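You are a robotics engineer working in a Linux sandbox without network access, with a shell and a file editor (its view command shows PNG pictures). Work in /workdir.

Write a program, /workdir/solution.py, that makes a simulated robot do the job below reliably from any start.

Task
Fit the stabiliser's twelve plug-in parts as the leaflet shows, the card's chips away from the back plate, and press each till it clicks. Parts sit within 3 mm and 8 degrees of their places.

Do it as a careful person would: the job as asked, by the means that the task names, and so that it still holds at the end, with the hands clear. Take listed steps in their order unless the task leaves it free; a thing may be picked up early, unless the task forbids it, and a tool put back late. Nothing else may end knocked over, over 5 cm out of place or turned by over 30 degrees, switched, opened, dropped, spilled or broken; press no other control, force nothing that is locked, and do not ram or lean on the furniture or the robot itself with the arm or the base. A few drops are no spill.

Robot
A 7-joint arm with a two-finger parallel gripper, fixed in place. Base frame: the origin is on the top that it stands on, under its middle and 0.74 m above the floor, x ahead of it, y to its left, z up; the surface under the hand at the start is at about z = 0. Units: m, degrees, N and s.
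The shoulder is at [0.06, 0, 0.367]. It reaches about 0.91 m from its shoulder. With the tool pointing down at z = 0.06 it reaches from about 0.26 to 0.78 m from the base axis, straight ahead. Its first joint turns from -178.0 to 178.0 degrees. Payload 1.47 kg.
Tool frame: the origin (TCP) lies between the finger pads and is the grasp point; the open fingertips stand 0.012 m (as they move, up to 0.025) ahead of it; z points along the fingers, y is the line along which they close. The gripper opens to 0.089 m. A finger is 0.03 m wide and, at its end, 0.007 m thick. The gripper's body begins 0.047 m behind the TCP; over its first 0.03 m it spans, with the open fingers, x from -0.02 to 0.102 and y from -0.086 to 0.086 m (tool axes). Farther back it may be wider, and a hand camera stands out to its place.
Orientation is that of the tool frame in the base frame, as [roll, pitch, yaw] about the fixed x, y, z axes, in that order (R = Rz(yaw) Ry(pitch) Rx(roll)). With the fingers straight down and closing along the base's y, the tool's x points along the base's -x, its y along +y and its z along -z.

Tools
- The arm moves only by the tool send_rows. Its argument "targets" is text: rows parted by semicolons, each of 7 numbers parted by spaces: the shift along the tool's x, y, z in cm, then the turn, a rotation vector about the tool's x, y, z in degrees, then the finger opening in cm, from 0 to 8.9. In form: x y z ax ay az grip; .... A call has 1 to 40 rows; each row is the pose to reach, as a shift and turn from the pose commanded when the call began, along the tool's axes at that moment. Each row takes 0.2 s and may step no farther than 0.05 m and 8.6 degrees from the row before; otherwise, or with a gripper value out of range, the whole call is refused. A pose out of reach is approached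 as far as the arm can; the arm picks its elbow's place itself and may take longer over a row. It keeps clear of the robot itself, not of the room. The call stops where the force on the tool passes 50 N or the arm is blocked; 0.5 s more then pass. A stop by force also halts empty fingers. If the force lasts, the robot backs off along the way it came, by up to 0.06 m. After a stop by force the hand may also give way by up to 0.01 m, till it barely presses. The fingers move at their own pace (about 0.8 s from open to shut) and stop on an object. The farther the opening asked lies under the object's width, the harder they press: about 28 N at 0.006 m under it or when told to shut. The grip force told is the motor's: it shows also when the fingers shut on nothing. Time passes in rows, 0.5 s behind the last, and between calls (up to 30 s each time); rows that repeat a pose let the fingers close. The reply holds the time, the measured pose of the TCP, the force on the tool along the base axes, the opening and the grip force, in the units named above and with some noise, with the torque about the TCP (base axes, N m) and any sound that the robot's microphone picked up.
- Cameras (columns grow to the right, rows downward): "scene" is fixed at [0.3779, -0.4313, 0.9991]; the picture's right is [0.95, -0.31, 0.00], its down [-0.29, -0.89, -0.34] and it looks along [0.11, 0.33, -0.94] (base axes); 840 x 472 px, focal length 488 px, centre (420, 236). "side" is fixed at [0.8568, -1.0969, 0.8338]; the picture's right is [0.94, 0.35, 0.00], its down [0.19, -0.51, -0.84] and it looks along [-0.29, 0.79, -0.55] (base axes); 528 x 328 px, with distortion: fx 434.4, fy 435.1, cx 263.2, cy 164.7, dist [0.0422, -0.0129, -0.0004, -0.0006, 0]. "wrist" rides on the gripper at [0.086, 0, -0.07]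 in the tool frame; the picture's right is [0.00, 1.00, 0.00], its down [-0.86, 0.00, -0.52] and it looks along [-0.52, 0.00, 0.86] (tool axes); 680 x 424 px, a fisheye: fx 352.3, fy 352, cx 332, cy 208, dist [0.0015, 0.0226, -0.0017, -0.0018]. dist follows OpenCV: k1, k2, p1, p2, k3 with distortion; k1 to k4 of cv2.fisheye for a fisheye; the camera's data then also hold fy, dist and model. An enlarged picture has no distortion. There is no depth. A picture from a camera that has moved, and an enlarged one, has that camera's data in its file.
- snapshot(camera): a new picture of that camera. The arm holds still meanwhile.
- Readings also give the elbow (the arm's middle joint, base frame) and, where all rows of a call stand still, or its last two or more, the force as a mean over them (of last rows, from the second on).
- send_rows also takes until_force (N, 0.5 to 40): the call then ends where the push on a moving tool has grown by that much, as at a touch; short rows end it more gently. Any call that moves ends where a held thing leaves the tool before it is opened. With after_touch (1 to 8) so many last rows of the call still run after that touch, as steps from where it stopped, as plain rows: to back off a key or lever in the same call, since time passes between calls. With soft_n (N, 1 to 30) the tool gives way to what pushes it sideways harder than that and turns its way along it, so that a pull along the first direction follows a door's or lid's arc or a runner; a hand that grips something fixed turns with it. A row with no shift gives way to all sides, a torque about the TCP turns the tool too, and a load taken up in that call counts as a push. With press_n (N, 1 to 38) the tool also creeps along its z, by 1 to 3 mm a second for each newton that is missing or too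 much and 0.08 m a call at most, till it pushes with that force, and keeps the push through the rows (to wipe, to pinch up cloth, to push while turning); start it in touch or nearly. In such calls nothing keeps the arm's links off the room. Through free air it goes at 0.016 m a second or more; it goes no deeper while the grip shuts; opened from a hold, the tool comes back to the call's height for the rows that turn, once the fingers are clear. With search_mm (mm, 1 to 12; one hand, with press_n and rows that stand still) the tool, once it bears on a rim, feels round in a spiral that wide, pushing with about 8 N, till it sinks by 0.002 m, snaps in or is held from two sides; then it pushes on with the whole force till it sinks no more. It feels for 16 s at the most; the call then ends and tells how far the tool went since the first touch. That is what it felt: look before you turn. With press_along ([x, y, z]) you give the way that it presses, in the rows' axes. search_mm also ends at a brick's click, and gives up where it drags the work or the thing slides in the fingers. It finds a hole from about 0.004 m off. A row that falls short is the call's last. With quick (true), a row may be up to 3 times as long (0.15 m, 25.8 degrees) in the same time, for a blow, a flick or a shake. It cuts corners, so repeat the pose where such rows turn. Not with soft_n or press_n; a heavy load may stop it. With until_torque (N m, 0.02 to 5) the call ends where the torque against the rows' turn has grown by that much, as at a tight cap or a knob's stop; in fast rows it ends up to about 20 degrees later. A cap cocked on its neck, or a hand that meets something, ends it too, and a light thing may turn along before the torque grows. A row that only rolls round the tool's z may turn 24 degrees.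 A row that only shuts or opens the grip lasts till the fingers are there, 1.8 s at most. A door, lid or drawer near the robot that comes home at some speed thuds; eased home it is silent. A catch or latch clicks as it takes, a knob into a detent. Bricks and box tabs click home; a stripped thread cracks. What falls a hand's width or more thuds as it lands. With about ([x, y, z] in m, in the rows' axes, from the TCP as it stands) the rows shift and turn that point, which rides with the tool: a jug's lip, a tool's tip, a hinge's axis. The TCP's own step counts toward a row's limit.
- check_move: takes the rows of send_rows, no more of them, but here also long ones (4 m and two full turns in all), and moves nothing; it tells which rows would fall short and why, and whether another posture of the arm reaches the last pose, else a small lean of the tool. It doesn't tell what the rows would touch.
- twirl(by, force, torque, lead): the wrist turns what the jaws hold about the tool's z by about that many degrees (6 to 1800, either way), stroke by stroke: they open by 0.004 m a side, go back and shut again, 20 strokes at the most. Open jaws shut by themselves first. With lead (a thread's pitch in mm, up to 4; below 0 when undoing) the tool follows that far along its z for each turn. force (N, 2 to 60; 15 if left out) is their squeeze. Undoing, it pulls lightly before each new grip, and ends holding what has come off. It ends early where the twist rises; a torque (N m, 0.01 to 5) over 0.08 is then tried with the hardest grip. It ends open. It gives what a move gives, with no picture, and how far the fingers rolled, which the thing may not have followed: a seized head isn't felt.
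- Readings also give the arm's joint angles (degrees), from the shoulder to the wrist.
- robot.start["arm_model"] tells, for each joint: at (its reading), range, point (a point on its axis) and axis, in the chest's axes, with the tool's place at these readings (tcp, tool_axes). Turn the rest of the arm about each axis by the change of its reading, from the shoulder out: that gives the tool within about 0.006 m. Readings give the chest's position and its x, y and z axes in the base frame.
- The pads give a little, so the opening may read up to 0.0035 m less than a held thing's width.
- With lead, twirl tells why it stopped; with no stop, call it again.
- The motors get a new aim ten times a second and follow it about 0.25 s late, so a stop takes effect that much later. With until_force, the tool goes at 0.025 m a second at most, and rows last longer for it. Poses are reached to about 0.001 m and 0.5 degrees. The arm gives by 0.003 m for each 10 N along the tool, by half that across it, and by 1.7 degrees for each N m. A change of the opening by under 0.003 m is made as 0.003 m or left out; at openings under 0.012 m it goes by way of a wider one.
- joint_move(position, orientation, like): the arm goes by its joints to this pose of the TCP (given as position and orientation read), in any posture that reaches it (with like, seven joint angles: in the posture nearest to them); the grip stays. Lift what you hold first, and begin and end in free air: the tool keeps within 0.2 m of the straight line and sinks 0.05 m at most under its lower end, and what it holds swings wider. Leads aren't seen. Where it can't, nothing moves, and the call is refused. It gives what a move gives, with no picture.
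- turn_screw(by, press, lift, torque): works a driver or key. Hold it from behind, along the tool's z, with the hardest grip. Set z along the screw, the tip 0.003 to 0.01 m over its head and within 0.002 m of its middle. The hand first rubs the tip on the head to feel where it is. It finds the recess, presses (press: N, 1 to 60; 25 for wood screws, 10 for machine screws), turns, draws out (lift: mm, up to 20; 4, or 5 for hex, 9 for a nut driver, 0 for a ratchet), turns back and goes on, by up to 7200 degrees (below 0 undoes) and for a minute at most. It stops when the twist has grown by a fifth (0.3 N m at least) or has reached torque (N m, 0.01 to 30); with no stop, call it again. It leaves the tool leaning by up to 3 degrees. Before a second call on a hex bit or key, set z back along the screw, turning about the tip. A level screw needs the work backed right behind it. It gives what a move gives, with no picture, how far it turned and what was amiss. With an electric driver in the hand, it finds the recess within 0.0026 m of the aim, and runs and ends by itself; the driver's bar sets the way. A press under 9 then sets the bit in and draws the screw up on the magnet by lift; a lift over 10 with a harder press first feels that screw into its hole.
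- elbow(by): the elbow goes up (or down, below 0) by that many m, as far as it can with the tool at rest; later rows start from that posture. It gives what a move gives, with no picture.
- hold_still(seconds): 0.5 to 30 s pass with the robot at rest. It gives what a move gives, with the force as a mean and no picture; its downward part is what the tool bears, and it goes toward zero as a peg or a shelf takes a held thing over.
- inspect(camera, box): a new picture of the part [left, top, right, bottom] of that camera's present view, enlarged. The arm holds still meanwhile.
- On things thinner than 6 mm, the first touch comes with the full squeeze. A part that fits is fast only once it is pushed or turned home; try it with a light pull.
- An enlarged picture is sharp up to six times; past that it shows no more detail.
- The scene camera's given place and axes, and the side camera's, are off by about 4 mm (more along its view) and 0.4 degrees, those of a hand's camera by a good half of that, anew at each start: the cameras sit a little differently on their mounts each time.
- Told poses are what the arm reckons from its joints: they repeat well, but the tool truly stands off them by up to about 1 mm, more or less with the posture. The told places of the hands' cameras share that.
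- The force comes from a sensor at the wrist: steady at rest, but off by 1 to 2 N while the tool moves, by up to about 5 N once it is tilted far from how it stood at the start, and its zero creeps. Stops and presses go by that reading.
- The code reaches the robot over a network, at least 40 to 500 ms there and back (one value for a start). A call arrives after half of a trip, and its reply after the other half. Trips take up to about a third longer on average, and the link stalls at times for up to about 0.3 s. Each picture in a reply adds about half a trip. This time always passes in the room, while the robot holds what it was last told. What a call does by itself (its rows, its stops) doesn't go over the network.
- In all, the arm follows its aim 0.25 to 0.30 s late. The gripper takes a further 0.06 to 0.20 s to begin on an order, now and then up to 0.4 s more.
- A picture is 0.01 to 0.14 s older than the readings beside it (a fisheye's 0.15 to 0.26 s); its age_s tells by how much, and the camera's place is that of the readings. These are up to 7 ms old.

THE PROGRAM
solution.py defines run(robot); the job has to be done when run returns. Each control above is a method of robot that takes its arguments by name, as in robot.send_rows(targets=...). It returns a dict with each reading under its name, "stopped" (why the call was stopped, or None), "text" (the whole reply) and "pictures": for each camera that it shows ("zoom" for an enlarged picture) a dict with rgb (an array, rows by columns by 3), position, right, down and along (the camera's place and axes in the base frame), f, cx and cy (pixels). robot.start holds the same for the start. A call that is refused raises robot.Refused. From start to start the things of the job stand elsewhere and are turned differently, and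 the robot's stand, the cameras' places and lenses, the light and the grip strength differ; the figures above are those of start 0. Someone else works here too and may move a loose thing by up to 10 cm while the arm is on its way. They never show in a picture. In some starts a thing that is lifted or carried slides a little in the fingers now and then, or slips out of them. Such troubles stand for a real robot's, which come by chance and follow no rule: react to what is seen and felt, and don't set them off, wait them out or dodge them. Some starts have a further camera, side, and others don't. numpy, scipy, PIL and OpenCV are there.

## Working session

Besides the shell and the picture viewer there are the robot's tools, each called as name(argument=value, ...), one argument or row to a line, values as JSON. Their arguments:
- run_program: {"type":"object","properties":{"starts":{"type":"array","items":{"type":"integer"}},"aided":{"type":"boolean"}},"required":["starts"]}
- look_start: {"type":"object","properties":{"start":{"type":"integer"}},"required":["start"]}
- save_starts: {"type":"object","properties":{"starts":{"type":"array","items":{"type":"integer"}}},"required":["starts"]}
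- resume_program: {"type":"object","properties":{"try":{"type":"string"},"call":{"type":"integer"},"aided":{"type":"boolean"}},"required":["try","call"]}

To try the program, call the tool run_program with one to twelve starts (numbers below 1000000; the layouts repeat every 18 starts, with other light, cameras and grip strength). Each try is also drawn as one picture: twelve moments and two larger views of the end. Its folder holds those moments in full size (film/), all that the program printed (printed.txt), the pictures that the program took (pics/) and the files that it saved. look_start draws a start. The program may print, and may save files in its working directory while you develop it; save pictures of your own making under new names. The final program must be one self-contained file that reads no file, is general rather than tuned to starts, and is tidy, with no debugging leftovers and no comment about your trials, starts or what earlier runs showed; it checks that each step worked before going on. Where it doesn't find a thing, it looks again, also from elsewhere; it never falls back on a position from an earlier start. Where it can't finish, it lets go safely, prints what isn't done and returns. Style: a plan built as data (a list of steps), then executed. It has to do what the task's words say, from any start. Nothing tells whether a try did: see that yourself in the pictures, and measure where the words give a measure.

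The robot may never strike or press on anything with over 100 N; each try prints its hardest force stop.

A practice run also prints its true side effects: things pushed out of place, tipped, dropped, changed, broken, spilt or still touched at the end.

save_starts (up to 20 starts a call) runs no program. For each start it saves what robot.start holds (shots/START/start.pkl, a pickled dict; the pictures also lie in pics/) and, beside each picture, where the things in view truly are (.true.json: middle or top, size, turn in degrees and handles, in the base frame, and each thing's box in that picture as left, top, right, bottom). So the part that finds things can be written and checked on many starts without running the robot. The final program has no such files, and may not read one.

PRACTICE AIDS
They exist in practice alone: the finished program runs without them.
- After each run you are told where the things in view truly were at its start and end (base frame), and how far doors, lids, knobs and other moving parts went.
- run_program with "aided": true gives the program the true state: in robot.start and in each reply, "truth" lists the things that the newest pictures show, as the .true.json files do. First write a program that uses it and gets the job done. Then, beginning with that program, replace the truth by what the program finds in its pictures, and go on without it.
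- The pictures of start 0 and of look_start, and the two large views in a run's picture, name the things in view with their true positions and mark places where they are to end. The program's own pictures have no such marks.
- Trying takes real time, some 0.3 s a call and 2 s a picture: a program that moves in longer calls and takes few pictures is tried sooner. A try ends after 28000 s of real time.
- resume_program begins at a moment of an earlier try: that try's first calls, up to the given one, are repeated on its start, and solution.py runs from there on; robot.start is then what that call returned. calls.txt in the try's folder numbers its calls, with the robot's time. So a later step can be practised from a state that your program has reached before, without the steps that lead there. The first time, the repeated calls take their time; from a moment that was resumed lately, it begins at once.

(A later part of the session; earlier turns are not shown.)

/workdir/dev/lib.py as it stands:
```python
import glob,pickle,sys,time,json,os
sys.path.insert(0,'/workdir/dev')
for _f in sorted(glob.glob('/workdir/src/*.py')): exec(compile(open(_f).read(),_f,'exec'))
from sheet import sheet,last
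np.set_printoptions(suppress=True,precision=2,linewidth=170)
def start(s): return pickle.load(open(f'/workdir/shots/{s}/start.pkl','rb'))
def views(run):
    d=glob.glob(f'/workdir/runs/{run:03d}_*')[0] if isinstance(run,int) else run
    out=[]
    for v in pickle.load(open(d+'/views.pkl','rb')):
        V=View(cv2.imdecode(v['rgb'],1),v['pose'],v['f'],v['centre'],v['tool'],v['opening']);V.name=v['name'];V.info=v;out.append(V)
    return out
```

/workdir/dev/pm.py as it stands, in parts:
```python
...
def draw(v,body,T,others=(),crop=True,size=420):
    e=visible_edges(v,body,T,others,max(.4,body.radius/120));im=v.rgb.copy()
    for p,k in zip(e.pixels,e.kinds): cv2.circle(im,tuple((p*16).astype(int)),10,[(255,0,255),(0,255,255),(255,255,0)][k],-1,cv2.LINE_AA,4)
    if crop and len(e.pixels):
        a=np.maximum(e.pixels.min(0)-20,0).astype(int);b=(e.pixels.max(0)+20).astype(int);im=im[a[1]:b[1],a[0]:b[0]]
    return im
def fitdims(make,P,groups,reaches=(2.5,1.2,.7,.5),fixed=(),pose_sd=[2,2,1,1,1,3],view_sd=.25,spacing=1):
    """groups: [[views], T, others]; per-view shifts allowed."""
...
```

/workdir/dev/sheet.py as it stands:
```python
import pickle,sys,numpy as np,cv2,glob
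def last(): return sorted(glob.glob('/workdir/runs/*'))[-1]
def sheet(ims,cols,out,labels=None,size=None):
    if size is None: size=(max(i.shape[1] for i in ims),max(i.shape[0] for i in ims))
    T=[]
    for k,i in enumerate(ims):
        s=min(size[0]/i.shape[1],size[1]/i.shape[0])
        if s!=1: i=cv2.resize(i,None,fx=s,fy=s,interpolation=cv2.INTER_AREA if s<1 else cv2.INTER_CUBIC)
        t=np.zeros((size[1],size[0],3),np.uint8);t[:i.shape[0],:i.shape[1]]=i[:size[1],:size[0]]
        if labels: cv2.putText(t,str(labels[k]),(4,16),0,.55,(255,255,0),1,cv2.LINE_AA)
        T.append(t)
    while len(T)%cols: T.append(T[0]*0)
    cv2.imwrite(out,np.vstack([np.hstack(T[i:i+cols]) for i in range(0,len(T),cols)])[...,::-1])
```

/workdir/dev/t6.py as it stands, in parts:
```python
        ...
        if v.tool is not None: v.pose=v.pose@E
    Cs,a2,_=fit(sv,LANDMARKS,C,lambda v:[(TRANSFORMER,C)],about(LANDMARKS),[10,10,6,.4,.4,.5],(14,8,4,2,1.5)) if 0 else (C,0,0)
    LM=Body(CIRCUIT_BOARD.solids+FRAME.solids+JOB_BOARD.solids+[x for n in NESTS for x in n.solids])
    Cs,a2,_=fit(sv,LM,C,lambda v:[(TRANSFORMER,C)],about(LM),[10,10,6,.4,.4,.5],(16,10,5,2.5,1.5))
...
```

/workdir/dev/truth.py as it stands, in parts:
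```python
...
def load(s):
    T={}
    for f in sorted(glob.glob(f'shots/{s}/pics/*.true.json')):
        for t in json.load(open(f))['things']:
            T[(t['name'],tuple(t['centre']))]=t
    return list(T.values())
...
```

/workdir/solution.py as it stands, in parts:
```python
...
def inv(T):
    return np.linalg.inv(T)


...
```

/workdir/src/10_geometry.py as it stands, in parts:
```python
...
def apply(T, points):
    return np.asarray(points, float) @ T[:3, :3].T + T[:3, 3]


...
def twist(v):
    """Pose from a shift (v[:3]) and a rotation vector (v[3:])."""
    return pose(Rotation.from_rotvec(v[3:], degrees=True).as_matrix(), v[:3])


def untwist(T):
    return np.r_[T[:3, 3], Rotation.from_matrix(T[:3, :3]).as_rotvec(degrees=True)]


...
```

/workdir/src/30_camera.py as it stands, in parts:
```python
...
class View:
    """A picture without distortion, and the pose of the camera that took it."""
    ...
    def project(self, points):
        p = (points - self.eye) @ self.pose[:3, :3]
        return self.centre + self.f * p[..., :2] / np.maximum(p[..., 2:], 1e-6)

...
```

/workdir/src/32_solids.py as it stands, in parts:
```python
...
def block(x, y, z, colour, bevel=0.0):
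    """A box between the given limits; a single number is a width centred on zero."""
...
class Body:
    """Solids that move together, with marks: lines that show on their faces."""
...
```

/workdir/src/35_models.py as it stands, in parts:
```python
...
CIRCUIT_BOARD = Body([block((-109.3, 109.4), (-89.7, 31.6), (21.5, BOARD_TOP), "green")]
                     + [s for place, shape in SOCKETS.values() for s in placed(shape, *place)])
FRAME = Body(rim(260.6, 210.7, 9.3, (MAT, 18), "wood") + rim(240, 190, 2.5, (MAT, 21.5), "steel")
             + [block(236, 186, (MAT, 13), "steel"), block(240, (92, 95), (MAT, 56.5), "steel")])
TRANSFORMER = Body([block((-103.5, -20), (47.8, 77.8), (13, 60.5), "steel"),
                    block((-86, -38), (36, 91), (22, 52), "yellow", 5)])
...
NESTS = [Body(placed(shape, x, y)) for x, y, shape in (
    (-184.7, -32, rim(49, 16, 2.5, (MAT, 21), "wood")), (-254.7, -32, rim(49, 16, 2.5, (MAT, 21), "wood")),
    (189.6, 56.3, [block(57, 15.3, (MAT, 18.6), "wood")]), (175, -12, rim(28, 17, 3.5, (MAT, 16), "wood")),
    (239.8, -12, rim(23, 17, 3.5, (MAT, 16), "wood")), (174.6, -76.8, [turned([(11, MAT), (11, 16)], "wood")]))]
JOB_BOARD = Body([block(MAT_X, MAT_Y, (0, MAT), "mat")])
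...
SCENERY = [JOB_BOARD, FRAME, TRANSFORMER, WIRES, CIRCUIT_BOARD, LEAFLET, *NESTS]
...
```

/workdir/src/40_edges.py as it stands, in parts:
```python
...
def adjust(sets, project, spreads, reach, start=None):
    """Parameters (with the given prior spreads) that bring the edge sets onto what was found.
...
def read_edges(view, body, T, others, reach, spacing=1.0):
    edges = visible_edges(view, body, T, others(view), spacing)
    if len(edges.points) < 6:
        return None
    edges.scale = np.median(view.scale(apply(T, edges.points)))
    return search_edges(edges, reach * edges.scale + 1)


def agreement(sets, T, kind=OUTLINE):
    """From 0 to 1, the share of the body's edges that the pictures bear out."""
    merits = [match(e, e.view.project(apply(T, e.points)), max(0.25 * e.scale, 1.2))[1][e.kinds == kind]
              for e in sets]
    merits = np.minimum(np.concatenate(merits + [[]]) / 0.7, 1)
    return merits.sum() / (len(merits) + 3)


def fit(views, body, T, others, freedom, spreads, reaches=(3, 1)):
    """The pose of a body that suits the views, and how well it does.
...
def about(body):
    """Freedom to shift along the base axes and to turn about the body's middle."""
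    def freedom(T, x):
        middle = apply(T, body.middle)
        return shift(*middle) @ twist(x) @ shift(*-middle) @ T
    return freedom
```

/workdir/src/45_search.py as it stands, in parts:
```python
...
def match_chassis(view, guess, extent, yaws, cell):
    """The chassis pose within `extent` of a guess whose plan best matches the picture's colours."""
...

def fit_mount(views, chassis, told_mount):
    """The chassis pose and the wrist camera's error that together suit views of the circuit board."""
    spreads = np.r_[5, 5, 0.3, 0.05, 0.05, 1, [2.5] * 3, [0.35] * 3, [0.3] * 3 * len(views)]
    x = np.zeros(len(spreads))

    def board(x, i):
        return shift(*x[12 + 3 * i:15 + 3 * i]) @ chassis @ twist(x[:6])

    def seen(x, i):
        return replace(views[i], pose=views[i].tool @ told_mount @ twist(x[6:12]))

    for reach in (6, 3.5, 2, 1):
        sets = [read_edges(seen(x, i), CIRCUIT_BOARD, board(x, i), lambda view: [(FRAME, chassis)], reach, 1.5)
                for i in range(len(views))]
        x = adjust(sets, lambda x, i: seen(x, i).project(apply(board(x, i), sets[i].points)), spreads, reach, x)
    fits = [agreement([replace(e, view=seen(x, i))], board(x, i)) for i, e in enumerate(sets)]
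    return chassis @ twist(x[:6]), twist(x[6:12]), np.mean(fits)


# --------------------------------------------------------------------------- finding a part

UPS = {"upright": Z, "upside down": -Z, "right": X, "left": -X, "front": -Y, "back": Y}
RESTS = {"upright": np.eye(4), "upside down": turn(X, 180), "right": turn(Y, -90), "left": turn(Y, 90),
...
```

```bash
cd /workdir && python3 - <<'EOF'
s=open('src/45_search.py').read()
a=s.index("def fit_mount"); b=s.index("# --------------------------------------------------------------------------- finding a part")
s=s[:a]+'''def fit_mount(views, chassis, told_mount):
    """The chassis pose and the wrist camera's error that together suit views of the circuit board."""
    stray = [0.3, 0.3, 0.3, 0.05, 0.05, 0.05]      # of each view on its own
    spreads = np.r_[10, 10, 0.3, 0.05, 0.05, 2, [2.5] * 3, [0.35] * 3, stray * len(views)]
    matches = [match_chassis(view, chassis, 12, (-1, 0, 1), 1.5)[1] for view in views]
    x = np.concatenate([np.zeros(12)] + [untwist(inv(chassis) @ T) for T in matches])

    def board(x, i):
        return chassis @ twist(x[:6]) @ twist(x[12 + 6 * i:18 + 6 * i])

    def seen(x, i):
        return replace(views[i], pose=views[i].tool @ told_mount @ twist(x[6:12]))

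    for reach in (5, 3.5, 2, 1):
        sets = [read_edges(seen(x, i), CIRCUIT_BOARD, board(x, i), lambda view: [(FRAME, chassis)], reach, 1.5)
                for i in range(len(views))]
        x = adjust(sets, lambda x, i: seen(x, i).project(apply(board(x, i), sets[i].points)), spreads, reach, x)
    fits = [agreement([replace(e, view=seen(x, i))], board(x, i)) for i, e in enumerate(sets)]
    return chassis @ twist(x[:6]), twist(x[6:12]), min(fits)


'''+s[b:]
open('src/45_search.py','w').write(s)
s=open('dev/t6.py').read()
s=s.replace("    Cs,a2,_=fit(sv,LANDMARKS,C,lambda v:[(TRANSFORMER,C)],about(LANDMARKS),[10,10,6,.4,.4,.5],(14,8,4,2,1.5)) if 0 else (C,0,0)\n","")
open('dev/t6.py','w').write(s)
EOF
python3 dev/t6.py; cat > dev/data.py <<'EOF'
from lib import *
def data():
    out={}
    for s,(C,V) in pickle.load(open('/workdir/dev/data.pkl','rb')).items():
        L=[]
        for v in V:
            w=View(cv2.imdecode(v['rgb'],1),v['pose'],v['f'],v['centre'],v['tool'],v['opening']);w.name=v['name'];w.truth=v['truth'];L.append(w)
        out[s]=C,L
    return out
EOF
cat > dev/t7.py <<'EOF'
from data import *
from pm import fitdims,draw
D=data()
def jb(p): return Body([block((p['x0'],p['x1']),(p['y0'],p['y1']),(0,10),'wood'),block((p['a0'],p['a1']),(p['b0'],p['b1']),(10,11),'mat')])
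P=dict(x0=-330,x1=330,y0=-162.5,y1=137.5,a0=-328,a1=328,b0=-160.5,b1=135.5)
g=[[[v for v in V if v.tool is not None],C,[(b,C) for b in SCENERY[1:]]] for s,(C,V) in D.items() if s]
P,_=fitdims(jb,P,g,pose_sd=[.01]*6,view_sd=.2,reaches=(3,2,1),spacing=2)
ims=[]
for s in(1,8,9):
    C,V=D[s];LM=Body(CIRCUIT_BOARD.solids+FRAME.solids+JOB_BOARD.solids+[x for n in NESTS for x in n.solids])
    ims+=[draw(v,LM,C,crop=False) for v in V if v.name=='scene'][1::2]
ims+=[[v.rgb for v in V if v.name=='leaflet'][0] for s,(C,V) in D.items()][:0]
sheet(ims,3,'view/a.png',size=(620,560))
sheet([[v.rgb for v in V if v.name=='leaflet'][0] for s,(C,V) in D.items()],4,'view/b.png',size=(500,420))
EOF
python3 dev/t7.py
```

```text
0 6 ncc 0.72 [-0.91  3.09 -0.5 ] agree 0.86 C [-0.   -1.48 -0.17  0.01 -0.05  0.04] E [ 0.59 -3.35 -0.28 -0.05 -0.25  0.14] scene 0.8 [ 1.24 -2.07  7.06 -0.69 -0.04  0.18] 2.7
6 6 ncc 0.68 [-0.91  3.09 -0.5 ] agree 0.79 C [ 0.32  1.28 -0.19 -0.06  0.06 -0.24] E [ 0.37  0.78  1.97 -0.02  0.05 -0.03] scene 0.87 [-4.07 -5.59  0.77 -0.59  0.41  0.45] 2.4
1 6 ncc 0.75 [ 1.07  1.07 -0.5 ] agree 0.86 C [ 0.38 -1.19 -0.02 -0.11 -0.01 -0.07] E [-0.34 -0.71 -3.72 -0.19  0.02  0.1 ] scene 0.88 [ 0.91  3.04  4.73 -0.19  0.21 -0.2 ] 2.8
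3 5 ncc 0.73 [ 1.05 -0.93 -0.5 ] agree 0.85 C [-0.02 -0.84 -0.14 -0.05 -0.03 -0.05] E [ 0.87  1.11  2.01 -0.04  0.06 -0.07] scene 0.78 [-6.41  3.05 -0.13 -0.8   0.17 -0.08] 2.7
4 6 ncc 0.74 [ 3.09  3.05 -0.5 ] agree 0.85 C [ 0.71 -0.78 -0.13 -0.12  0.03 -0.13] E [ 1.49 -1.22 -2.34  0.2  -0.07  0.06] scene 0.87 [-9.13 -1.03  5.22 -0.49  0.46  0.12] 3.0
7 6 ncc 0.71 [ 0.98 -5.07  0.5 ] agree 0.81 C [ 0.12 -1.69 -0.21 -0.07  0.02  0.09] E [-3.94  0.92 -0.55  0.13 -0.15  0.11] scene 0.81 [ 5.2   5.29  3.   -0.33 -0.69 -0.25] 2.9
8 6 ncc 0.75 [ 3.05 -0.95 -0.5 ] agree 0.86 C [ 0.68 -1.15 -0.15 -0.05 -0.02 -0.09] E [ 2.42  1.31 -1.5  -0.13 -0.07  0.06] scene 0.87 [ 1.71 -3.19 -7.04 -0.83 -0.21  0.06] 3.1
9 6 ncc 0.72 [ 1.07  1.07 -0.5 ] agree 0.86 C [ 0.69 -0.82 -0.18 -0.06  0.06 -0.04] E [ 0.35 -0.99  1.64 -0.05  0.19  0.06] scene 0.8 [-5.17  5.07  6.71  0.44  0.45 -0.08] 2.6
{'x0': -328.44, 'x1': 328.87, 'y0': -160.83, 'y1': 137.31, 'a0': -326.67, 'a1': 327.52, 'b0': -159.12, 'b1': 135.53}
```

```bash
cd /workdir && ls -la . src dev && cat dev/build.sh && wc -l src/*
```

```text
.:
total 88
drwxr-xr-x  9 agent agent  4096 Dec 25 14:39 .
drwxr-xr-x 22 root  root   4096 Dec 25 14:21 ..
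drwxr-xr-x  2 agent agent  4096 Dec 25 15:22 dev
drwxr-xr-x  2 agent agent  4096 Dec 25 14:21 pics
drwxr-xr-x 15 agent agent  4096 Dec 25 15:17 runs
drwxr-xr-x 40 agent agent  4096 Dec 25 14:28 shots
-rw-r--r--  1 agent agent 47966 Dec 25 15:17 solution.py
drwxr-xr-x  2 agent agent  4096 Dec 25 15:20 src
drwxr-xr-x  3 agent agent  4096 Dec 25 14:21 start0
drwxr-xr-x  2 agent agent  4096 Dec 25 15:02 view

dev:
total 240600
drwxr-xr-x 2 agent agent      4096 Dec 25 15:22 .
drwxr-xr-x 9 agent agent      4096 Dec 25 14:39 ..
-rw-r--r-- 1 agent agent  77701866 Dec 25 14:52 ba0.pkl
-rw-r--r-- 1 agent agent      3118 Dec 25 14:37 ba0.py
-rw-r--r-- 1 agent agent      3088 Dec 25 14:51 ba1.py
-rw-r--r-- 1 agent agent      3415 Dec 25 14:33 base.py
-rwxr-xr-x 1 agent agent       212 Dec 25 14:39 build.sh
-rw-r--r-- 1 agent agent       867 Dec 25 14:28 cmp.py
-rw-r--r-- 1 agent agent      1040 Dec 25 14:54 col.py
-rw-r--r-- 1 agent agent 168516047 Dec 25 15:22 data.pkl
-rw-r--r-- 1 agent agent       329 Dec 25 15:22 data.py
-rw-r--r-- 1 agent agent      1831 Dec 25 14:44 devtools.py
-rw-r--r-- 1 agent agent      1957 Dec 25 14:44 e2.py
-rw-r--r-- 1 agent agent      1176 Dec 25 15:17 e3.py
-rw-r--r-- 1 agent agent       418 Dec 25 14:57 f1.py
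-rw-r--r-- 1 agent agent       518 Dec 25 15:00 f2.py
-rw-r--r-- 1 agent agent      1678 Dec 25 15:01 f3.py
-rw-r--r-- 1 agent agent      1781 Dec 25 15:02 f4.py
-rw-r--r-- 1 agent agent       461 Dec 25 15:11 f5.py
-rw-r--r-- 1 agent agent       580 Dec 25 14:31 kin0.py
-rw-r--r-- 1 agent agent       637 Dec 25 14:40 lib.py
-rw-r--r-- 1 agent agent       650 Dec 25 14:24 mont.py
-rw-r--r-- 1 agent agent      1302 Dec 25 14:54 o2.py
-rw-r--r-- 1 agent agent       476 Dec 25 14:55 o3.py
-rw-r--r-- 1 agent agent      1004 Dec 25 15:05 o4.py
-rw-r--r-- 1 agent agent      1077 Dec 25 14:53 ortho.py
-rw-r--r-- 1 agent agent      3974 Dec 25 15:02 parts.pkl
-rw-r--r-- 1 agent agent      7510 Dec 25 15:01 pm.py
-rw-r--r-- 1 agent agent       772 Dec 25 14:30 sheet.py
-rw-r--r-- 1 agent agent       586 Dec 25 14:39 t1.py
-rw-r--r-- 1 agent agent       471 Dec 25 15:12 t2.py
-rw-r--r-- 1 agent agent       591 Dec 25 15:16 t3.py
-rw-r--r-- 1 agent agent       581 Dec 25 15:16 t4.py
-rw-r--r-- 1 agent agent       536 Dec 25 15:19 t5.py
-rw-r--r-- 1 agent agent      1349 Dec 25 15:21 t6.py
-rw-r--r-- 1 agent agent       881 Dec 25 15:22 t7.py
-rw-r--r-- 1 agent agent      1266 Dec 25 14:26 tab.py
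-rw-r--r-- 1 agent agent      1204 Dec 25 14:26 truth.py

src:
total 80
drwxr-xr-x 2 agent agent 4096 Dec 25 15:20 .
drwxr-xr-x 9 agent agent 4096 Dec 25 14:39 ..
-rw-r--r-- 1 agent agent 1667 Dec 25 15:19 10_geometry.py
-rw-r--r-- 1 agent agent 4126 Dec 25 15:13 20_arm.py
-rw-r--r-- 1 agent agent 2048 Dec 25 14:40 30_camera.py
-rw-r--r-- 1 agent agent  572 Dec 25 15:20 31_colours.py
-rw-r--r-- 1 agent agent 5579 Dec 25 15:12 32_solids.py
-rw-r--r-- 1 agent agent 7808 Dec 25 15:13 35_models.py
-rw-r--r-- 1 agent agent 8014 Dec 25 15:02 40_edges.py
-rw-r--r-- 1 agent agent 4724 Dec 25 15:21 45_search.py
-rw-r--r-- 1 agent agent 3496 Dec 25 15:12 50_room.py
-rw-r--r-- 1 agent agent 6775 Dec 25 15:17 60_hand.py
-rw-r--r-- 1 agent agent 1245 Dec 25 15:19 65_bench.py
-rw-r--r-- 1 agent agent 3780 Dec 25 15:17 70_eyes.py
#!/bin/bash
cd /workdir
if [ -n "$1" ]; then cat $(ls src/*.py | grep -v 99_) dev/devtools.py "$@" > solution.py; else cat src/*.py > solution.py; fi
python3 -c "import ast;ast.parse(open('solution.py').read())"
   71 src/10_geometry.py
   80 src/20_arm.py
   55 src/30_camera.py
   11 src/31_colours.py
  112 src/32_solids.py
  149 src/35_models.py
  175 src/40_edges.py
   93 src/45_search.py
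   70 src/50_room.py
  132 src/60_hand.py
   37 src/65_bench.py
   71 src/70_eyes.py
 1056 total
```

```bash
cd /workdir && cat src/10_geometry.py src/20_arm.py src/30_camera.py src/31_colours.py src/32_solids.py
```

```text
"""Fit the stabiliser's twelve plug-in parts in the order of its leaflet.

Lengths are millimetres, angles degrees, poses 4x4 matrices.
"""
import contextlib
import functools
import itertools
from dataclasses import dataclass, replace

import cv2
import numpy as np
from scipy.ndimage import gaussian_filter1d
from scipy.spatial import ConvexHull
from scipy.spatial.transform import Rotation

# --------------------------------------------------------------------------- geometry

X, Y, Z = np.eye(3)


def pose(rotation=np.eye(3), position=(0, 0, 0)):
    T = np.eye(4)
    T[:3, :3], T[:3, 3] = rotation, position
    return T


def shift(x=0.0, y=0.0, z=0.0):
    return pose(position=(x, y, z))


def turn(axis, angle):
    return pose(Rotation.from_rotvec(np.multiply(axis, angle), degrees=True).as_matrix())


def inv(T):
    return np.linalg.inv(T)


def apply(T, points):
    return np.asarray(points, float) @ T[:3, :3].T + T[:3, 3]


def unit(v):
    return v / np.maximum(np.linalg.norm(v, axis=-1, keepdims=True), 1e-12)


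def twist(v):
    """Pose from a shift (v[:3]) and a rotation vector (v[3:])."""
    return pose(Rotation.from_rotvec(v[3:], degrees=True).as_matrix(), v[:3])


def untwist(T):
    return np.r_[T[:3, 3], Rotation.from_matrix(T[:3, :3]).as_rotvec(degrees=True)]


def apart(A, B):
    """Distance and angle between two poses."""
    v = untwist(inv(A) @ B)
    return np.linalg.norm(v[:3]), np.linalg.norm(v[3:])


def heading(v):
    return np.degrees(np.arctan2(v[..., 1], v[..., 0]))


def wrap(angle, period=360):
    return (angle + period / 2) % period - period / 2



DOWN = turn(X, 180)     # the tool pointing straight down

# --------------------------------------------------------------------------- the arm


class Arm:
    """Kinematics, built from the robot's own description of its joints."""

    def __init__(self, start):
        model = start["arm_model"]
        chest = pose(np.array(start["chest axes"]).T, np.array(start["chest position"]) * 1000)
        self.points = apply(chest, np.array(model["point"]) * 1000)
        self.axes = unit(np.array(model["axis"]) @ chest[:3, :3].T)
        axes = Rotation.from_matrix(np.array(model["tool_axes"]).T).as_matrix()
        self.tool = chest @ pose(axes, np.array(model["tcp"]) * 1000)
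        self.at = np.array(model["at"])
        self.low, self.high = np.array(model["range"]).T
        self.shoulder = self.points[1]

    def forward(self, q):
        """Tool poses, joint points and joint axes for rows of joint angles."""
        q = np.atleast_2d(q)
        R, p = np.tile(np.eye(3), (len(q), 1, 1)), np.zeros((len(q), 3))
        points, axes = [], []
        for j, angle in enumerate(np.radians(q - self.at).T):
            points.append(R @ self.points[j] + p)
            axes.append(R @ self.axes[j])
            K = np.cross(np.eye(3), self.axes[j])
            s, c = np.sin(angle)[:, None, None], np.cos(angle)[:, None, None]
            R = R @ (np.eye(3) + s * K + (1 - c) * (K @ K))
            p = points[-1] - R @ self.points[j]
        T = np.tile(np.eye(4), (len(q), 1, 1))
        T[:, :3, :3], T[:, :3, 3] = R, p
        return T @ self.tool, np.stack(points, 1), np.stack(axes, 1)

    def follow(self, targets, q, rounds=25, tidy=0.0):
        """Joint angles near q that reach the targets, and whether they do."""
        q = np.array(np.broadcast_to(q, (len(targets), 7)), float)
        for left in range(rounds, -1, -1):
            T, points, axes = self.forward(q)
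            spin = Rotation.from_matrix(targets[:, :3, :3] @ T[:, :3, :3].transpose(0, 2, 1))
            error = np.hstack([(targets - T)[:, :3, 3] / 300, spin.as_rotvec()])
            if not left:
                break
            J = np.dstack([np.cross(axes, T[:, None, :3, 3] - points) / 300, axes])
            P = J @ np.linalg.inv(J.transpose(0, 2, 1) @ J + 1e-3 * np.eye(6))
            wish = np.radians(np.clip(q, self.low + 30, self.high - 30) - q) * 2
            wish[:, 2] -= np.radians(q[:, 2])
            wish *= tidy if left > 5 else 0
            error = error - (wish[:, None] @ J)[:, 0]
            step = np.degrees((P @ error[..., None])[..., 0] + wish)
            step /= np.maximum(1, np.abs(step).max(1, keepdims=True) / 25)
            q = np.clip(q + step, self.low + 6, self.high - 6)
            q[:, 3] = np.clip(q[:, 3], 34, 158)
        return q, np.abs(error).max(1) < 1e-3

    def solve(self, targets):
        """An elbow-up posture for each target, and how awkward it is (inf: out of reach)."""
        wrist = targets[:, :3, 3] - 250 * targets[:, :3, 2] - self.shoulder
        q = np.tile([0.0, 20, 0, 100, 0, 60, 0], (len(targets), 1))
        q[:, 0] = heading(wrist)
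        seeded = self.forward(q)[0]
        relative = seeded[:, :3, :3].transpose(0, 2, 1) @ targets[:, :3, :3]
        roll = relative[:, 1, 0] - relative[:, 0, 1], relative[:, 0, 0] + relative[:, 1, 1]
        q[:, 6] = np.clip(np.degrees(np.arctan2(*roll)), -160, 160)
        q, reached = self.follow(targets, q, tidy=0.4)
        near_limit = np.maximum(0, 25 - np.minimum(q - self.low, self.high - q)).sum(1)
        strain = near_limit / 10 + np.abs(q[:, 2]) / 30 + np.maximum(0, 50 - q[:, 3]) / 10
        strain += np.maximum(0, 20 - np.abs(q[:, 5])) / 10 + np.maximum(0, np.abs(q[:, 4]) - 70) / 40
        return q, np.where(reached & (np.abs(q[:, 2]) < 50), strain, np.inf)

    def balls(self, q):
        """Centres of balls (radius ARM_RADIUS) that fill the arm from the elbow to the wrist."""
        points = self.forward(q)[1]
        elbow, wrist, flange = points[:, 3], points[:, 4], points[:, 6]
        forearm = [elbow + (wrist - elbow) * t for t in np.linspace(0, 1, 6)]
        return np.stack(forearm + [(wrist + flange) / 2], 1)


ARM_RADIUS = 70


# --------------------------------------------------------------------------- pictures


def camera_pose(picture):
    axes = np.array([picture["right"], picture["down"], picture["along"]]).T
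    return pose(Rotation.from_matrix(axes).as_matrix(), np.array(picture["position"]) * 1000)


@dataclass
class View:
    """A picture without distortion, and the pose of the camera that took it."""
    rgb: np.ndarray
    pose: np.ndarray
    f: float
    centre: np.ndarray
    tool: np.ndarray = None     # for the wrist camera: where the tool stood ...
    opening: float = 0.0        # ... and how far the fingers were open

    @property
    def eye(self):
        return self.pose[:3, 3]

    def project(self, points):
        p = (points - self.eye) @ self.pose[:3, :3]
        return self.centre + self.f * p[..., :2] / np.maximum(p[..., 2:], 1e-6)

    def rays(self, pixels):
        p = (np.asarray(pixels, float) - self.centre) / self.f
        return unit(np.concatenate([p, np.ones_like(p[..., :1])], -1) @ self.pose[:3, :3].T)

    def on_level(self, pixels, height):
        rays = self.rays(pixels)
        return self.eye + rays * (height - self.eye[2]) / np.minimum(rays[..., 2:], -1e-6)

    def scale(self, point):
        """Pixels to a millimetre at that point."""
        return self.f / ((point - self.eye) @ self.pose[:3, 2])

    def shows(self, pixels, margin=0):
        size = np.array(self.rgb.shape[1::-1])
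        return ((pixels >= margin) & (pixels <= size - 1 - margin)).all(-1)


def raw_pixels(lens, camera, points):
    """Where a camera's unenlarged picture shows the points."""
    p = apply(inv(camera), points)
    radius = np.maximum(np.hypot(p[..., 0], p[..., 1]), 1e-9)
    angle = np.arctan2(radius, p[..., 2])
    if lens.get("model") == "fisheye":
        reach = angle * (1 + sum(k * angle ** (2 * i + 2) for i, k in enumerate(lens["dist"])))
    else:
        reach = np.tan(np.minimum(angle, 1.5))
    return np.array([lens["cx"], lens["cy"]]) + lens["f"] * p[..., :2] * (reach / radius)[..., None]


# Hue, its spread, and the weakest and strongest tint that count as the colour.
COLOURS = {
    "blue": (180, 12, 0.35, 1.6), "orange": (2, 7, 0.72, 1.8), "red": (-26, 7, 0.65, 1.9),
    "yellow": (26, 5, 0.65, 1.9), "brass": (20, 7, 0.55, 1.8), "green": (108, 14, 0.33, 1.1),
    "mat": (95, 28, 0.08, 0.22), "wood": (8, 9, 0.2, 0.62),
    "black": (0, 0, 0, 0.06), "grey": (0, 0, 0, 0.055), "white": (0, 0, 0, 0.065),
    "steel": (0, 0, 0, 0.065), "clear": (0, 0, 0, 0.08),
}

MAT_COLOUR = np.array([-0.14, 0, -0.125])   # logarithms of red, green and blue over green

# --------------------------------------------------------------------------- solids


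class Solid:
    """A convex solid of one colour."""

    def __init__(self, points, colour):
        self.points, self.colour = np.array(points, float), colour
        hull = ConvexHull(self.points)
        same = np.abs(hull.equations[:, None] - hull.equations).max(-1) < 1e-4
        first, face = np.unique(same.argmax(1), return_inverse=True)
        self.planes = hull.equations[first]
        edges = sorted((*sorted(np.delete(hull.simplices[i], k)), *sorted((face[i], face[j])))
                       for i, around in enumerate(hull.neighbors) for k, j in enumerate(around)
                       if face[i] < face[j])
        self.edges = self.points[np.array(edges)[:, :2]]
        self.flanks = self.planes[np.array(edges)[:, 2:], :3]

    def depth(self, points):
        return -(points @ self.planes[:, :3].T + self.planes[:, 3]).max(-1)

    def moved(self, T):
        twin = object.__new__(Solid)
        twin.points, twin.colour = apply(T, self.points), self.colour
        twin.planes = self.planes @ inv(T)
        twin.edges, twin.flanks = apply(T, self.edges), self.flanks @ T[:3, :3].T
        return twin


def block(x, y, z, colour, bevel=0.0):
    """A box between the given limits; a single number is a width centred on zero."""
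    limits = np.array([(-v / 2, v / 2) if np.isscalar(v) else v for v in (x, y, z)], float)
    signs = np.array(list(itertools.product((-1, 1), repeat=3)))
    middle, half = limits.mean(1), np.ptp(limits, axis=1) / 2
    insets = bevel * (1 - np.eye(3)) if bevel else np.zeros((1, 3))
    return Solid(np.vstack([middle + signs * (half - inset) for inset in insets]), colour)


def turned(profile, colour, sides=32):
    """A round solid about z from (radius, height) pairs."""
    angles = np.arange(sides) * 2 * np.pi / sides
    return Solid([(r * np.cos(a), r * np.sin(a), z) for r, z in profile for a in angles], colour)


def placed(solids, x=0.0, y=0.0, z=0.0):
    return [solid.moved(shift(x, y, z)) for solid in solids]


class Body:
    """Solids that move together, with marks: lines that show on their faces."""

    def __init__(self, solids, marks=()):
        self.solids, self.marks = list(solids), list(marks)
        self.colours = np.array([s.colour for s in solids])
        self.planes = np.vstack([s.planes for s in solids])
        self.first_plane = np.cumsum([0] + [len(s.planes) for s in solids[:-1]])
        self.edges = np.vstack([s.edges for s in solids])
        self.flanks = np.vstack([s.flanks for s in solids])
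        self.points = np.vstack([s.points for s in solids])
        self.low, self.high = self.points.min(0), self.points.max(0)
        self.middle = (self.low + self.high) / 2
        self.radius = np.linalg.norm(self.points - self.middle, axis=1).max()

    @functools.lru_cache(None)
    def surface(self, spacing):
        """Evenly spread points on the outside of the body, their normals and colours."""
        found = []
        for solid in self.solids:
            grid = np.stack(np.meshgrid(*(
                a + (np.arange(n := max(round((b - a) / spacing), 1)) + 0.5) * (b - a) / n
                for a, b in zip(solid.points.min(0), solid.points.max(0))), indexing="ij"), -1)
            for axis, sign in itertools.product(range(3), (-1, 1)):
                starts, way = np.take(grid, 0, axis).reshape(-1, 3), sign * np.eye(3)[axis]
                front = solid.planes[solid.planes[:, :3] @ way > 0.05]
                reach = -(starts @ front[:, :3].T + front[:, 3]) / (front[:, :3] @ way)
                points, normals = starts + reach.min(1)[:, None] * way, front[reach.argmin(1), :3]
                keep = (np.abs(normals).argmax(1) == axis) & (solid.depth(points) > -0.01)
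                for other in self.solids:
                    keep &= other.depth(points + normals / 10) < 0
                found.append((points[keep], normals[keep], np.full(keep.sum(), solid.colour, "U8")))
        return [np.concatenate(column) for column in zip(*found)]

    def cast(self, eye, rays):
        """Distance along each ray to the body (inf: it misses), the solid and the normal met."""
        slope = (rays @ self.planes[:, :3].T).astype(np.float32)
        slope[slope == 0] = 1e-9
        reach = -(self.planes[:, :3] @ eye + self.planes[:, 3]).astype(np.float32) / slope
        entering = np.where(slope < 0, reach, -np.inf)
        enter = np.maximum.reduceat(entering, self.first_plane, 1)
        leave = np.minimum.reduceat(np.where(slope > 0, reach, np.inf), self.first_plane, 1)
        enter[(enter > leave) | (enter < 0)] = np.inf
        distance = enter.min(1)
        return distance, enter.argmin(1), self.planes[(entering == distance[:, None]).argmax(1), :3]


def cast(view, pixels, things):
    """Distance, colour and normal of what the pixels show among (body, pose) pairs."""
    rays = view.rays(pixels)
    distance, colour = np.full(len(rays), np.inf), np.full(len(rays), "", dtype="U8")
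    normal = np.zeros((len(rays), 3))
    for body, T in things:
        towards = apply(T, body.middle) - view.eye
        near = np.flatnonzero(np.linalg.norm(np.cross(rays, towards), axis=1) < body.radius)
        if len(near):
            d, solid, n = body.cast(apply(inv(T), view.eye), rays[near] @ T[:3, :3])
            first = d < distance[near]
            hit = near[first]
            distance[hit], colour[hit] = d[first], body.colours[solid[first]]
            normal[hit] = n[first] @ T[:3, :3].T
    return distance, colour, normal
```

```bash
cd /workdir && cat src/35_models.py
```

```text
# --------------------------------------------------------------------------- the stabiliser
# The chassis frame lies on the table under the chassis's middle, y towards the back plate.

MAT = 11.0          # top of the job board
BOARD_TOP = 23.1    # top of the circuit board
MAT_X, MAT_Y = (-330, 330), (-162.5, 137.5)


def rim(width, depth, wall, z, colour):
    sides = [block(wall, depth, z, colour).moved(shift(x=s * (width - wall) / 2)) for s in (-1, 1)]
    ends = [block(width - 2 * wall, wall, z, colour).moved(shift(y=s * (depth - wall) / 2)) for s in (-1, 1)]
    return sides + ends


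def fuse_holder():
    clip = [block(7, 14.8, (27, 30.5), "brass"), block(7, (-7.4, -5.4), (27, 38.5), "brass"),
            block(7, (5.4, 7.4), (27, 38.5), "brass")]
    solids = [block(49.2, 49.2, (BOARD_TOP, 27), "black")]
    for end, y in itertools.product((-1, 1), (-12.95, 12.95)):
        solids += placed(clip, 13.9 * end, y) + placed([block(3, 10, (27, 36), "black")], 20.9 * end, y)
    return solids


RELAY_SOCKET = [block(23.9, 29.5, (BOARD_TOP, 33), "black")]
SOCKETS = {  # place on the circuit board, shape
    "blue relay": ((-84.5, 3.8), RELAY_SOCKET),
    "orange relay": ((-37.75, 3.8), RELAY_SOCKET),
    "black relay": ((9.0, 3.8), RELAY_SOCKET),
    "fuse cover": ((-71.55, -59.9), fuse_holder()),
    "control card": ((71.7, 9.75), [block(47.3, 9.5, (BOARD_TOP, 31.1), "white")]),
    "green link block": ((-4.8, -71.75), [block(25.5, 13.4, (BOARD_TOP, 30.1), "green")]),
    "grey link block": ((42.0, -71.75), [block(20.7, 13.4, (BOARD_TOP, 30.1), "grey")]),
    "trimmer cap": ((89.6, -61.9), [turned([(8, BOARD_TOP), (8, 32.1)], "grey"),
                                    turned([(2.95, 32.1), (2.95, 43.1), (2.2, 43.9)], "brass")]),
    "heat sink": ((41.85, -32.0), [block(10.1, 4.7, (BOARD_TOP, 38.5), "black", 0.4)]),
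    "pilot lamp": ((-7.9, -37.0), [turned([(10, BOARD_TOP), (10, 31)], "black")]),
}
CIRCUIT_BOARD = Body([block((-109.3, 109.4), (-89.7, 31.6), (21.5, BOARD_TOP), "green")]
                     + [s for place, shape in SOCKETS.values() for s in placed(shape, *place)])
FRAME = Body(rim(260.6, 210.7, 9.3, (MAT, 18), "wood") + rim(240, 190, 2.5, (MAT, 21.5), "steel")
             + [block(236, 186, (MAT, 13), "steel"), block(240, (92, 95), (MAT, 56.5), "steel")])
TRANSFORMER = Body([block((-103.5, -20), (47.8, 77.8), (13, 60.5), "steel"),
                    block((-86, -38), (36, 91), (22, 52), "yellow", 5)])
WIRES = Body([block((-38, 108), (28, 58), (20, 40), "wires")])
NESTS = [Body(placed(shape, x, y)) for x, y, shape in (
    (-184.7, -32, rim(49, 16, 2.5, (MAT, 21), "wood")), (-254.7, -32, rim(49, 16, 2.5, (MAT, 21), "wood")),
    (189.6, 56.3, [block(57, 15.3, (MAT, 18.6), "wood")]), (175, -12, rim(28, 17, 3.5, (MAT, 16), "wood")),
    (239.8, -12, rim(23, 17, 3.5, (MAT, 16), "wood")), (174.6, -76.8, [turned([(11, MAT), (11, 16)], "wood")]))]
JOB_BOARD = Body([block(MAT_X, MAT_Y, (0, MAT), "mat")])
LEAFLET = Body([Solid([(x, y, z) for x in (-232, 232) for y, z in ((160, 0), (345, 268), (356, 268), (356, 0))],
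                      "white")])
WALL = Body([block(1400, (378, 450), (0, 2000), "white")])
SCENERY = [JOB_BOARD, FRAME, TRANSFORMER, WIRES, CIRCUIT_BOARD, LEAFLET, *NESTS]


def relay(colour):
    blades = [block(0.8, 4.4, (0, 7), "brass").moved(shift(x, y)) for x in (-6, 6) for y in (-7.35, 0, 7.35)]
    return Body([block(21, 28, (7, 38), colour, 1), *blades])


def link_block(width, colour):
    return Body([block(width, 13, (7, 23), colour, 1), block(width - 1.6, 8.4, (0, 7.6), colour, 0.5)])


def heat_sink():
    seams = [((-7.6, 16.6), (7.6, 16.6)), ((-7.6, 2), (-7.6, 24)), ((7.6, 2), (7.6, 24))]
    return Body([block(27.8, 10, (0, 26), "white", 0.5)],
                [[(x, y, z) for x, z in seam] for seam in seams for y in (-5, 5)])


FUSE = Body([turned([(4.6, -18.9), (5.1, -18.4), (5.1, 18.4), (4.6, 18.9)], "white").moved(turn(Y, 90))])
COVER = Body([block(54, 54, (0, 23), "clear")])
CARD = Body([block(53.6, 1.8, (8, 46), "green"), block(40, 1.8, (0, 8), "brass"),
             block((-22, -2), (-4.1, -0.9), (16, 23.7), "black"), block((4.2, 13), (-4, -0.9), (12, 17.5), "black"),
             block((15, 22.8), (-7, -0.9), (13.7, 24.4), "blue", 0.3)])
CAP = Body([turned([(9.7, 0), (9.7, 11.2)], "yellow"), turned([(9.4, 11.2), (9.4, 15), (8.4, 16)], "yellow")])
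LAMP = Body([turned([(8, 8), (8, 22), (5, 25)], "red"), turned([(5.2, 0), (5.95, 0.8), (5.95, 8)], "brass")])


@dataclass(eq=False)
class Part:
    """A plug-in part. Its frame stands as the part does when fitted: z up, y to the back plate."""
    name: str
    body: Body
    seat: np.ndarray        # in the chassis frame
    travel: float           # from the socket's mouth to the seat
    hold: tuple             # the box that the pads may take, as half x, half y, lowest z, highest z
    turns: int = 2          # how many ways round it fits
    axis: int = None        # of a round part
    pose: np.ndarray = None  # in the base frame, while it is known
    fitted: bool = False

    @property
    def colour(self):
        return self.body.colours[0]

    @property
    def spins(self):
        """The turns about its z that leave it as it is."""
        return np.array([turn(Z, 360 * i / self.turns) for i in range(self.turns)])


def leaflet_parts():
    """The twelve parts in the order of the leaflet's steps."""
    def seat(name, z, y=0.0):
        return shift(*SOCKETS[name][0], z) @ shift(y=y)

    def part(name, body, z, *rest, **options):
        return Part(name, body, seat(name, z), *rest, **options)

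    return [
        *(part(f"{colour} relay", relay(colour), 26, 7, (10.5, 14, 8, 37)) for colour in ("blue", "orange", "black")),
        Part("rear fuse", FUSE, seat("fuse cover", 35.6, 12.95), 7, (18.9, 5.1, -5.1, 5.1), axis=0),
        Part("front fuse", FUSE, seat("fuse cover", 35.6, -12.95), 7, (18.9, 5.1, -5.1, 5.1), axis=0),
        part("fuse cover", COVER, BOARD_TOP, 18, (27, 27, 2, 23), turns=4),
        part("control card", CARD, BOARD_TOP, 8, (26, 0.9, 27, 46), turns=1),
        part("green link block", link_block(22, "green"), BOARD_TOP, 7, (11, 6.5, 8, 22)),
        part("grey link block", link_block(17, "grey"), BOARD_TOP, 7, (8.5, 6.5, 8, 22)),
        part("trimmer cap", CAP, 32.1, 12, (9.6, 9.6, 0, 15), turns=12, axis=2),
        part("heat sink", heat_sink(), BOARD_TOP, 15.5, (13.9, 5, 0, 26)),
        part("pilot lamp", LAMP, BOARD_TOP, 8, (8, 8, 8, 22), turns=12, axis=2),
    ]


# --------------------------------------------------------------------------- the gripper

PAD_WIDTH, PAD_LENGTH = 30, 30
HAND = Body([block(40, 130, (-80, -47), "gripper"), block((20, 102), 64, (-100, -47), "gripper"),
             block((-42, 42), 100, (-175, -77), "gripper"), block((-54, -30), 70, (-148, -97), "gripper")])


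def tip(opening):
    """How far the fingertips stand ahead of the TCP; the fingers swing on links."""
    return 25.3 - 55.7 + np.sqrt(55.7 ** 2 - ((opening - 17) / 2) ** 2)


@functools.lru_cache(None)
def fingers(narrow, wide):
    """The space that both fingers sweep between two openings: their pads, and the links behind."""
    ahead, inner, outer = max(tip(narrow), tip(wide)), narrow / 2, wide / 2
    pad = [block(PAD_WIDTH, (inner, outer + 7), (ahead - 40, ahead), "gripper"),
           block(14, (inner + 7, outer + 13), (ahead - 45, ahead - 11), "gripper")]
    link = [Solid([(x, y, z) for x in (-17, 17) for y, z in (
        (inner, ahead - 40), (outer + 22, ahead - 38), (outer + 42, -42), (outer + 42, -50), (8, -50))], "gripper")]
    return tuple(Body(side + [s.moved(turn(Z, 180)) for s in side]) for side in (pad, link))


STAND = Body([block((-215, 115), (-135, 245), (0, 30), "gripper"), turned([(80, 0), (80, 130)], "gripper")])
```

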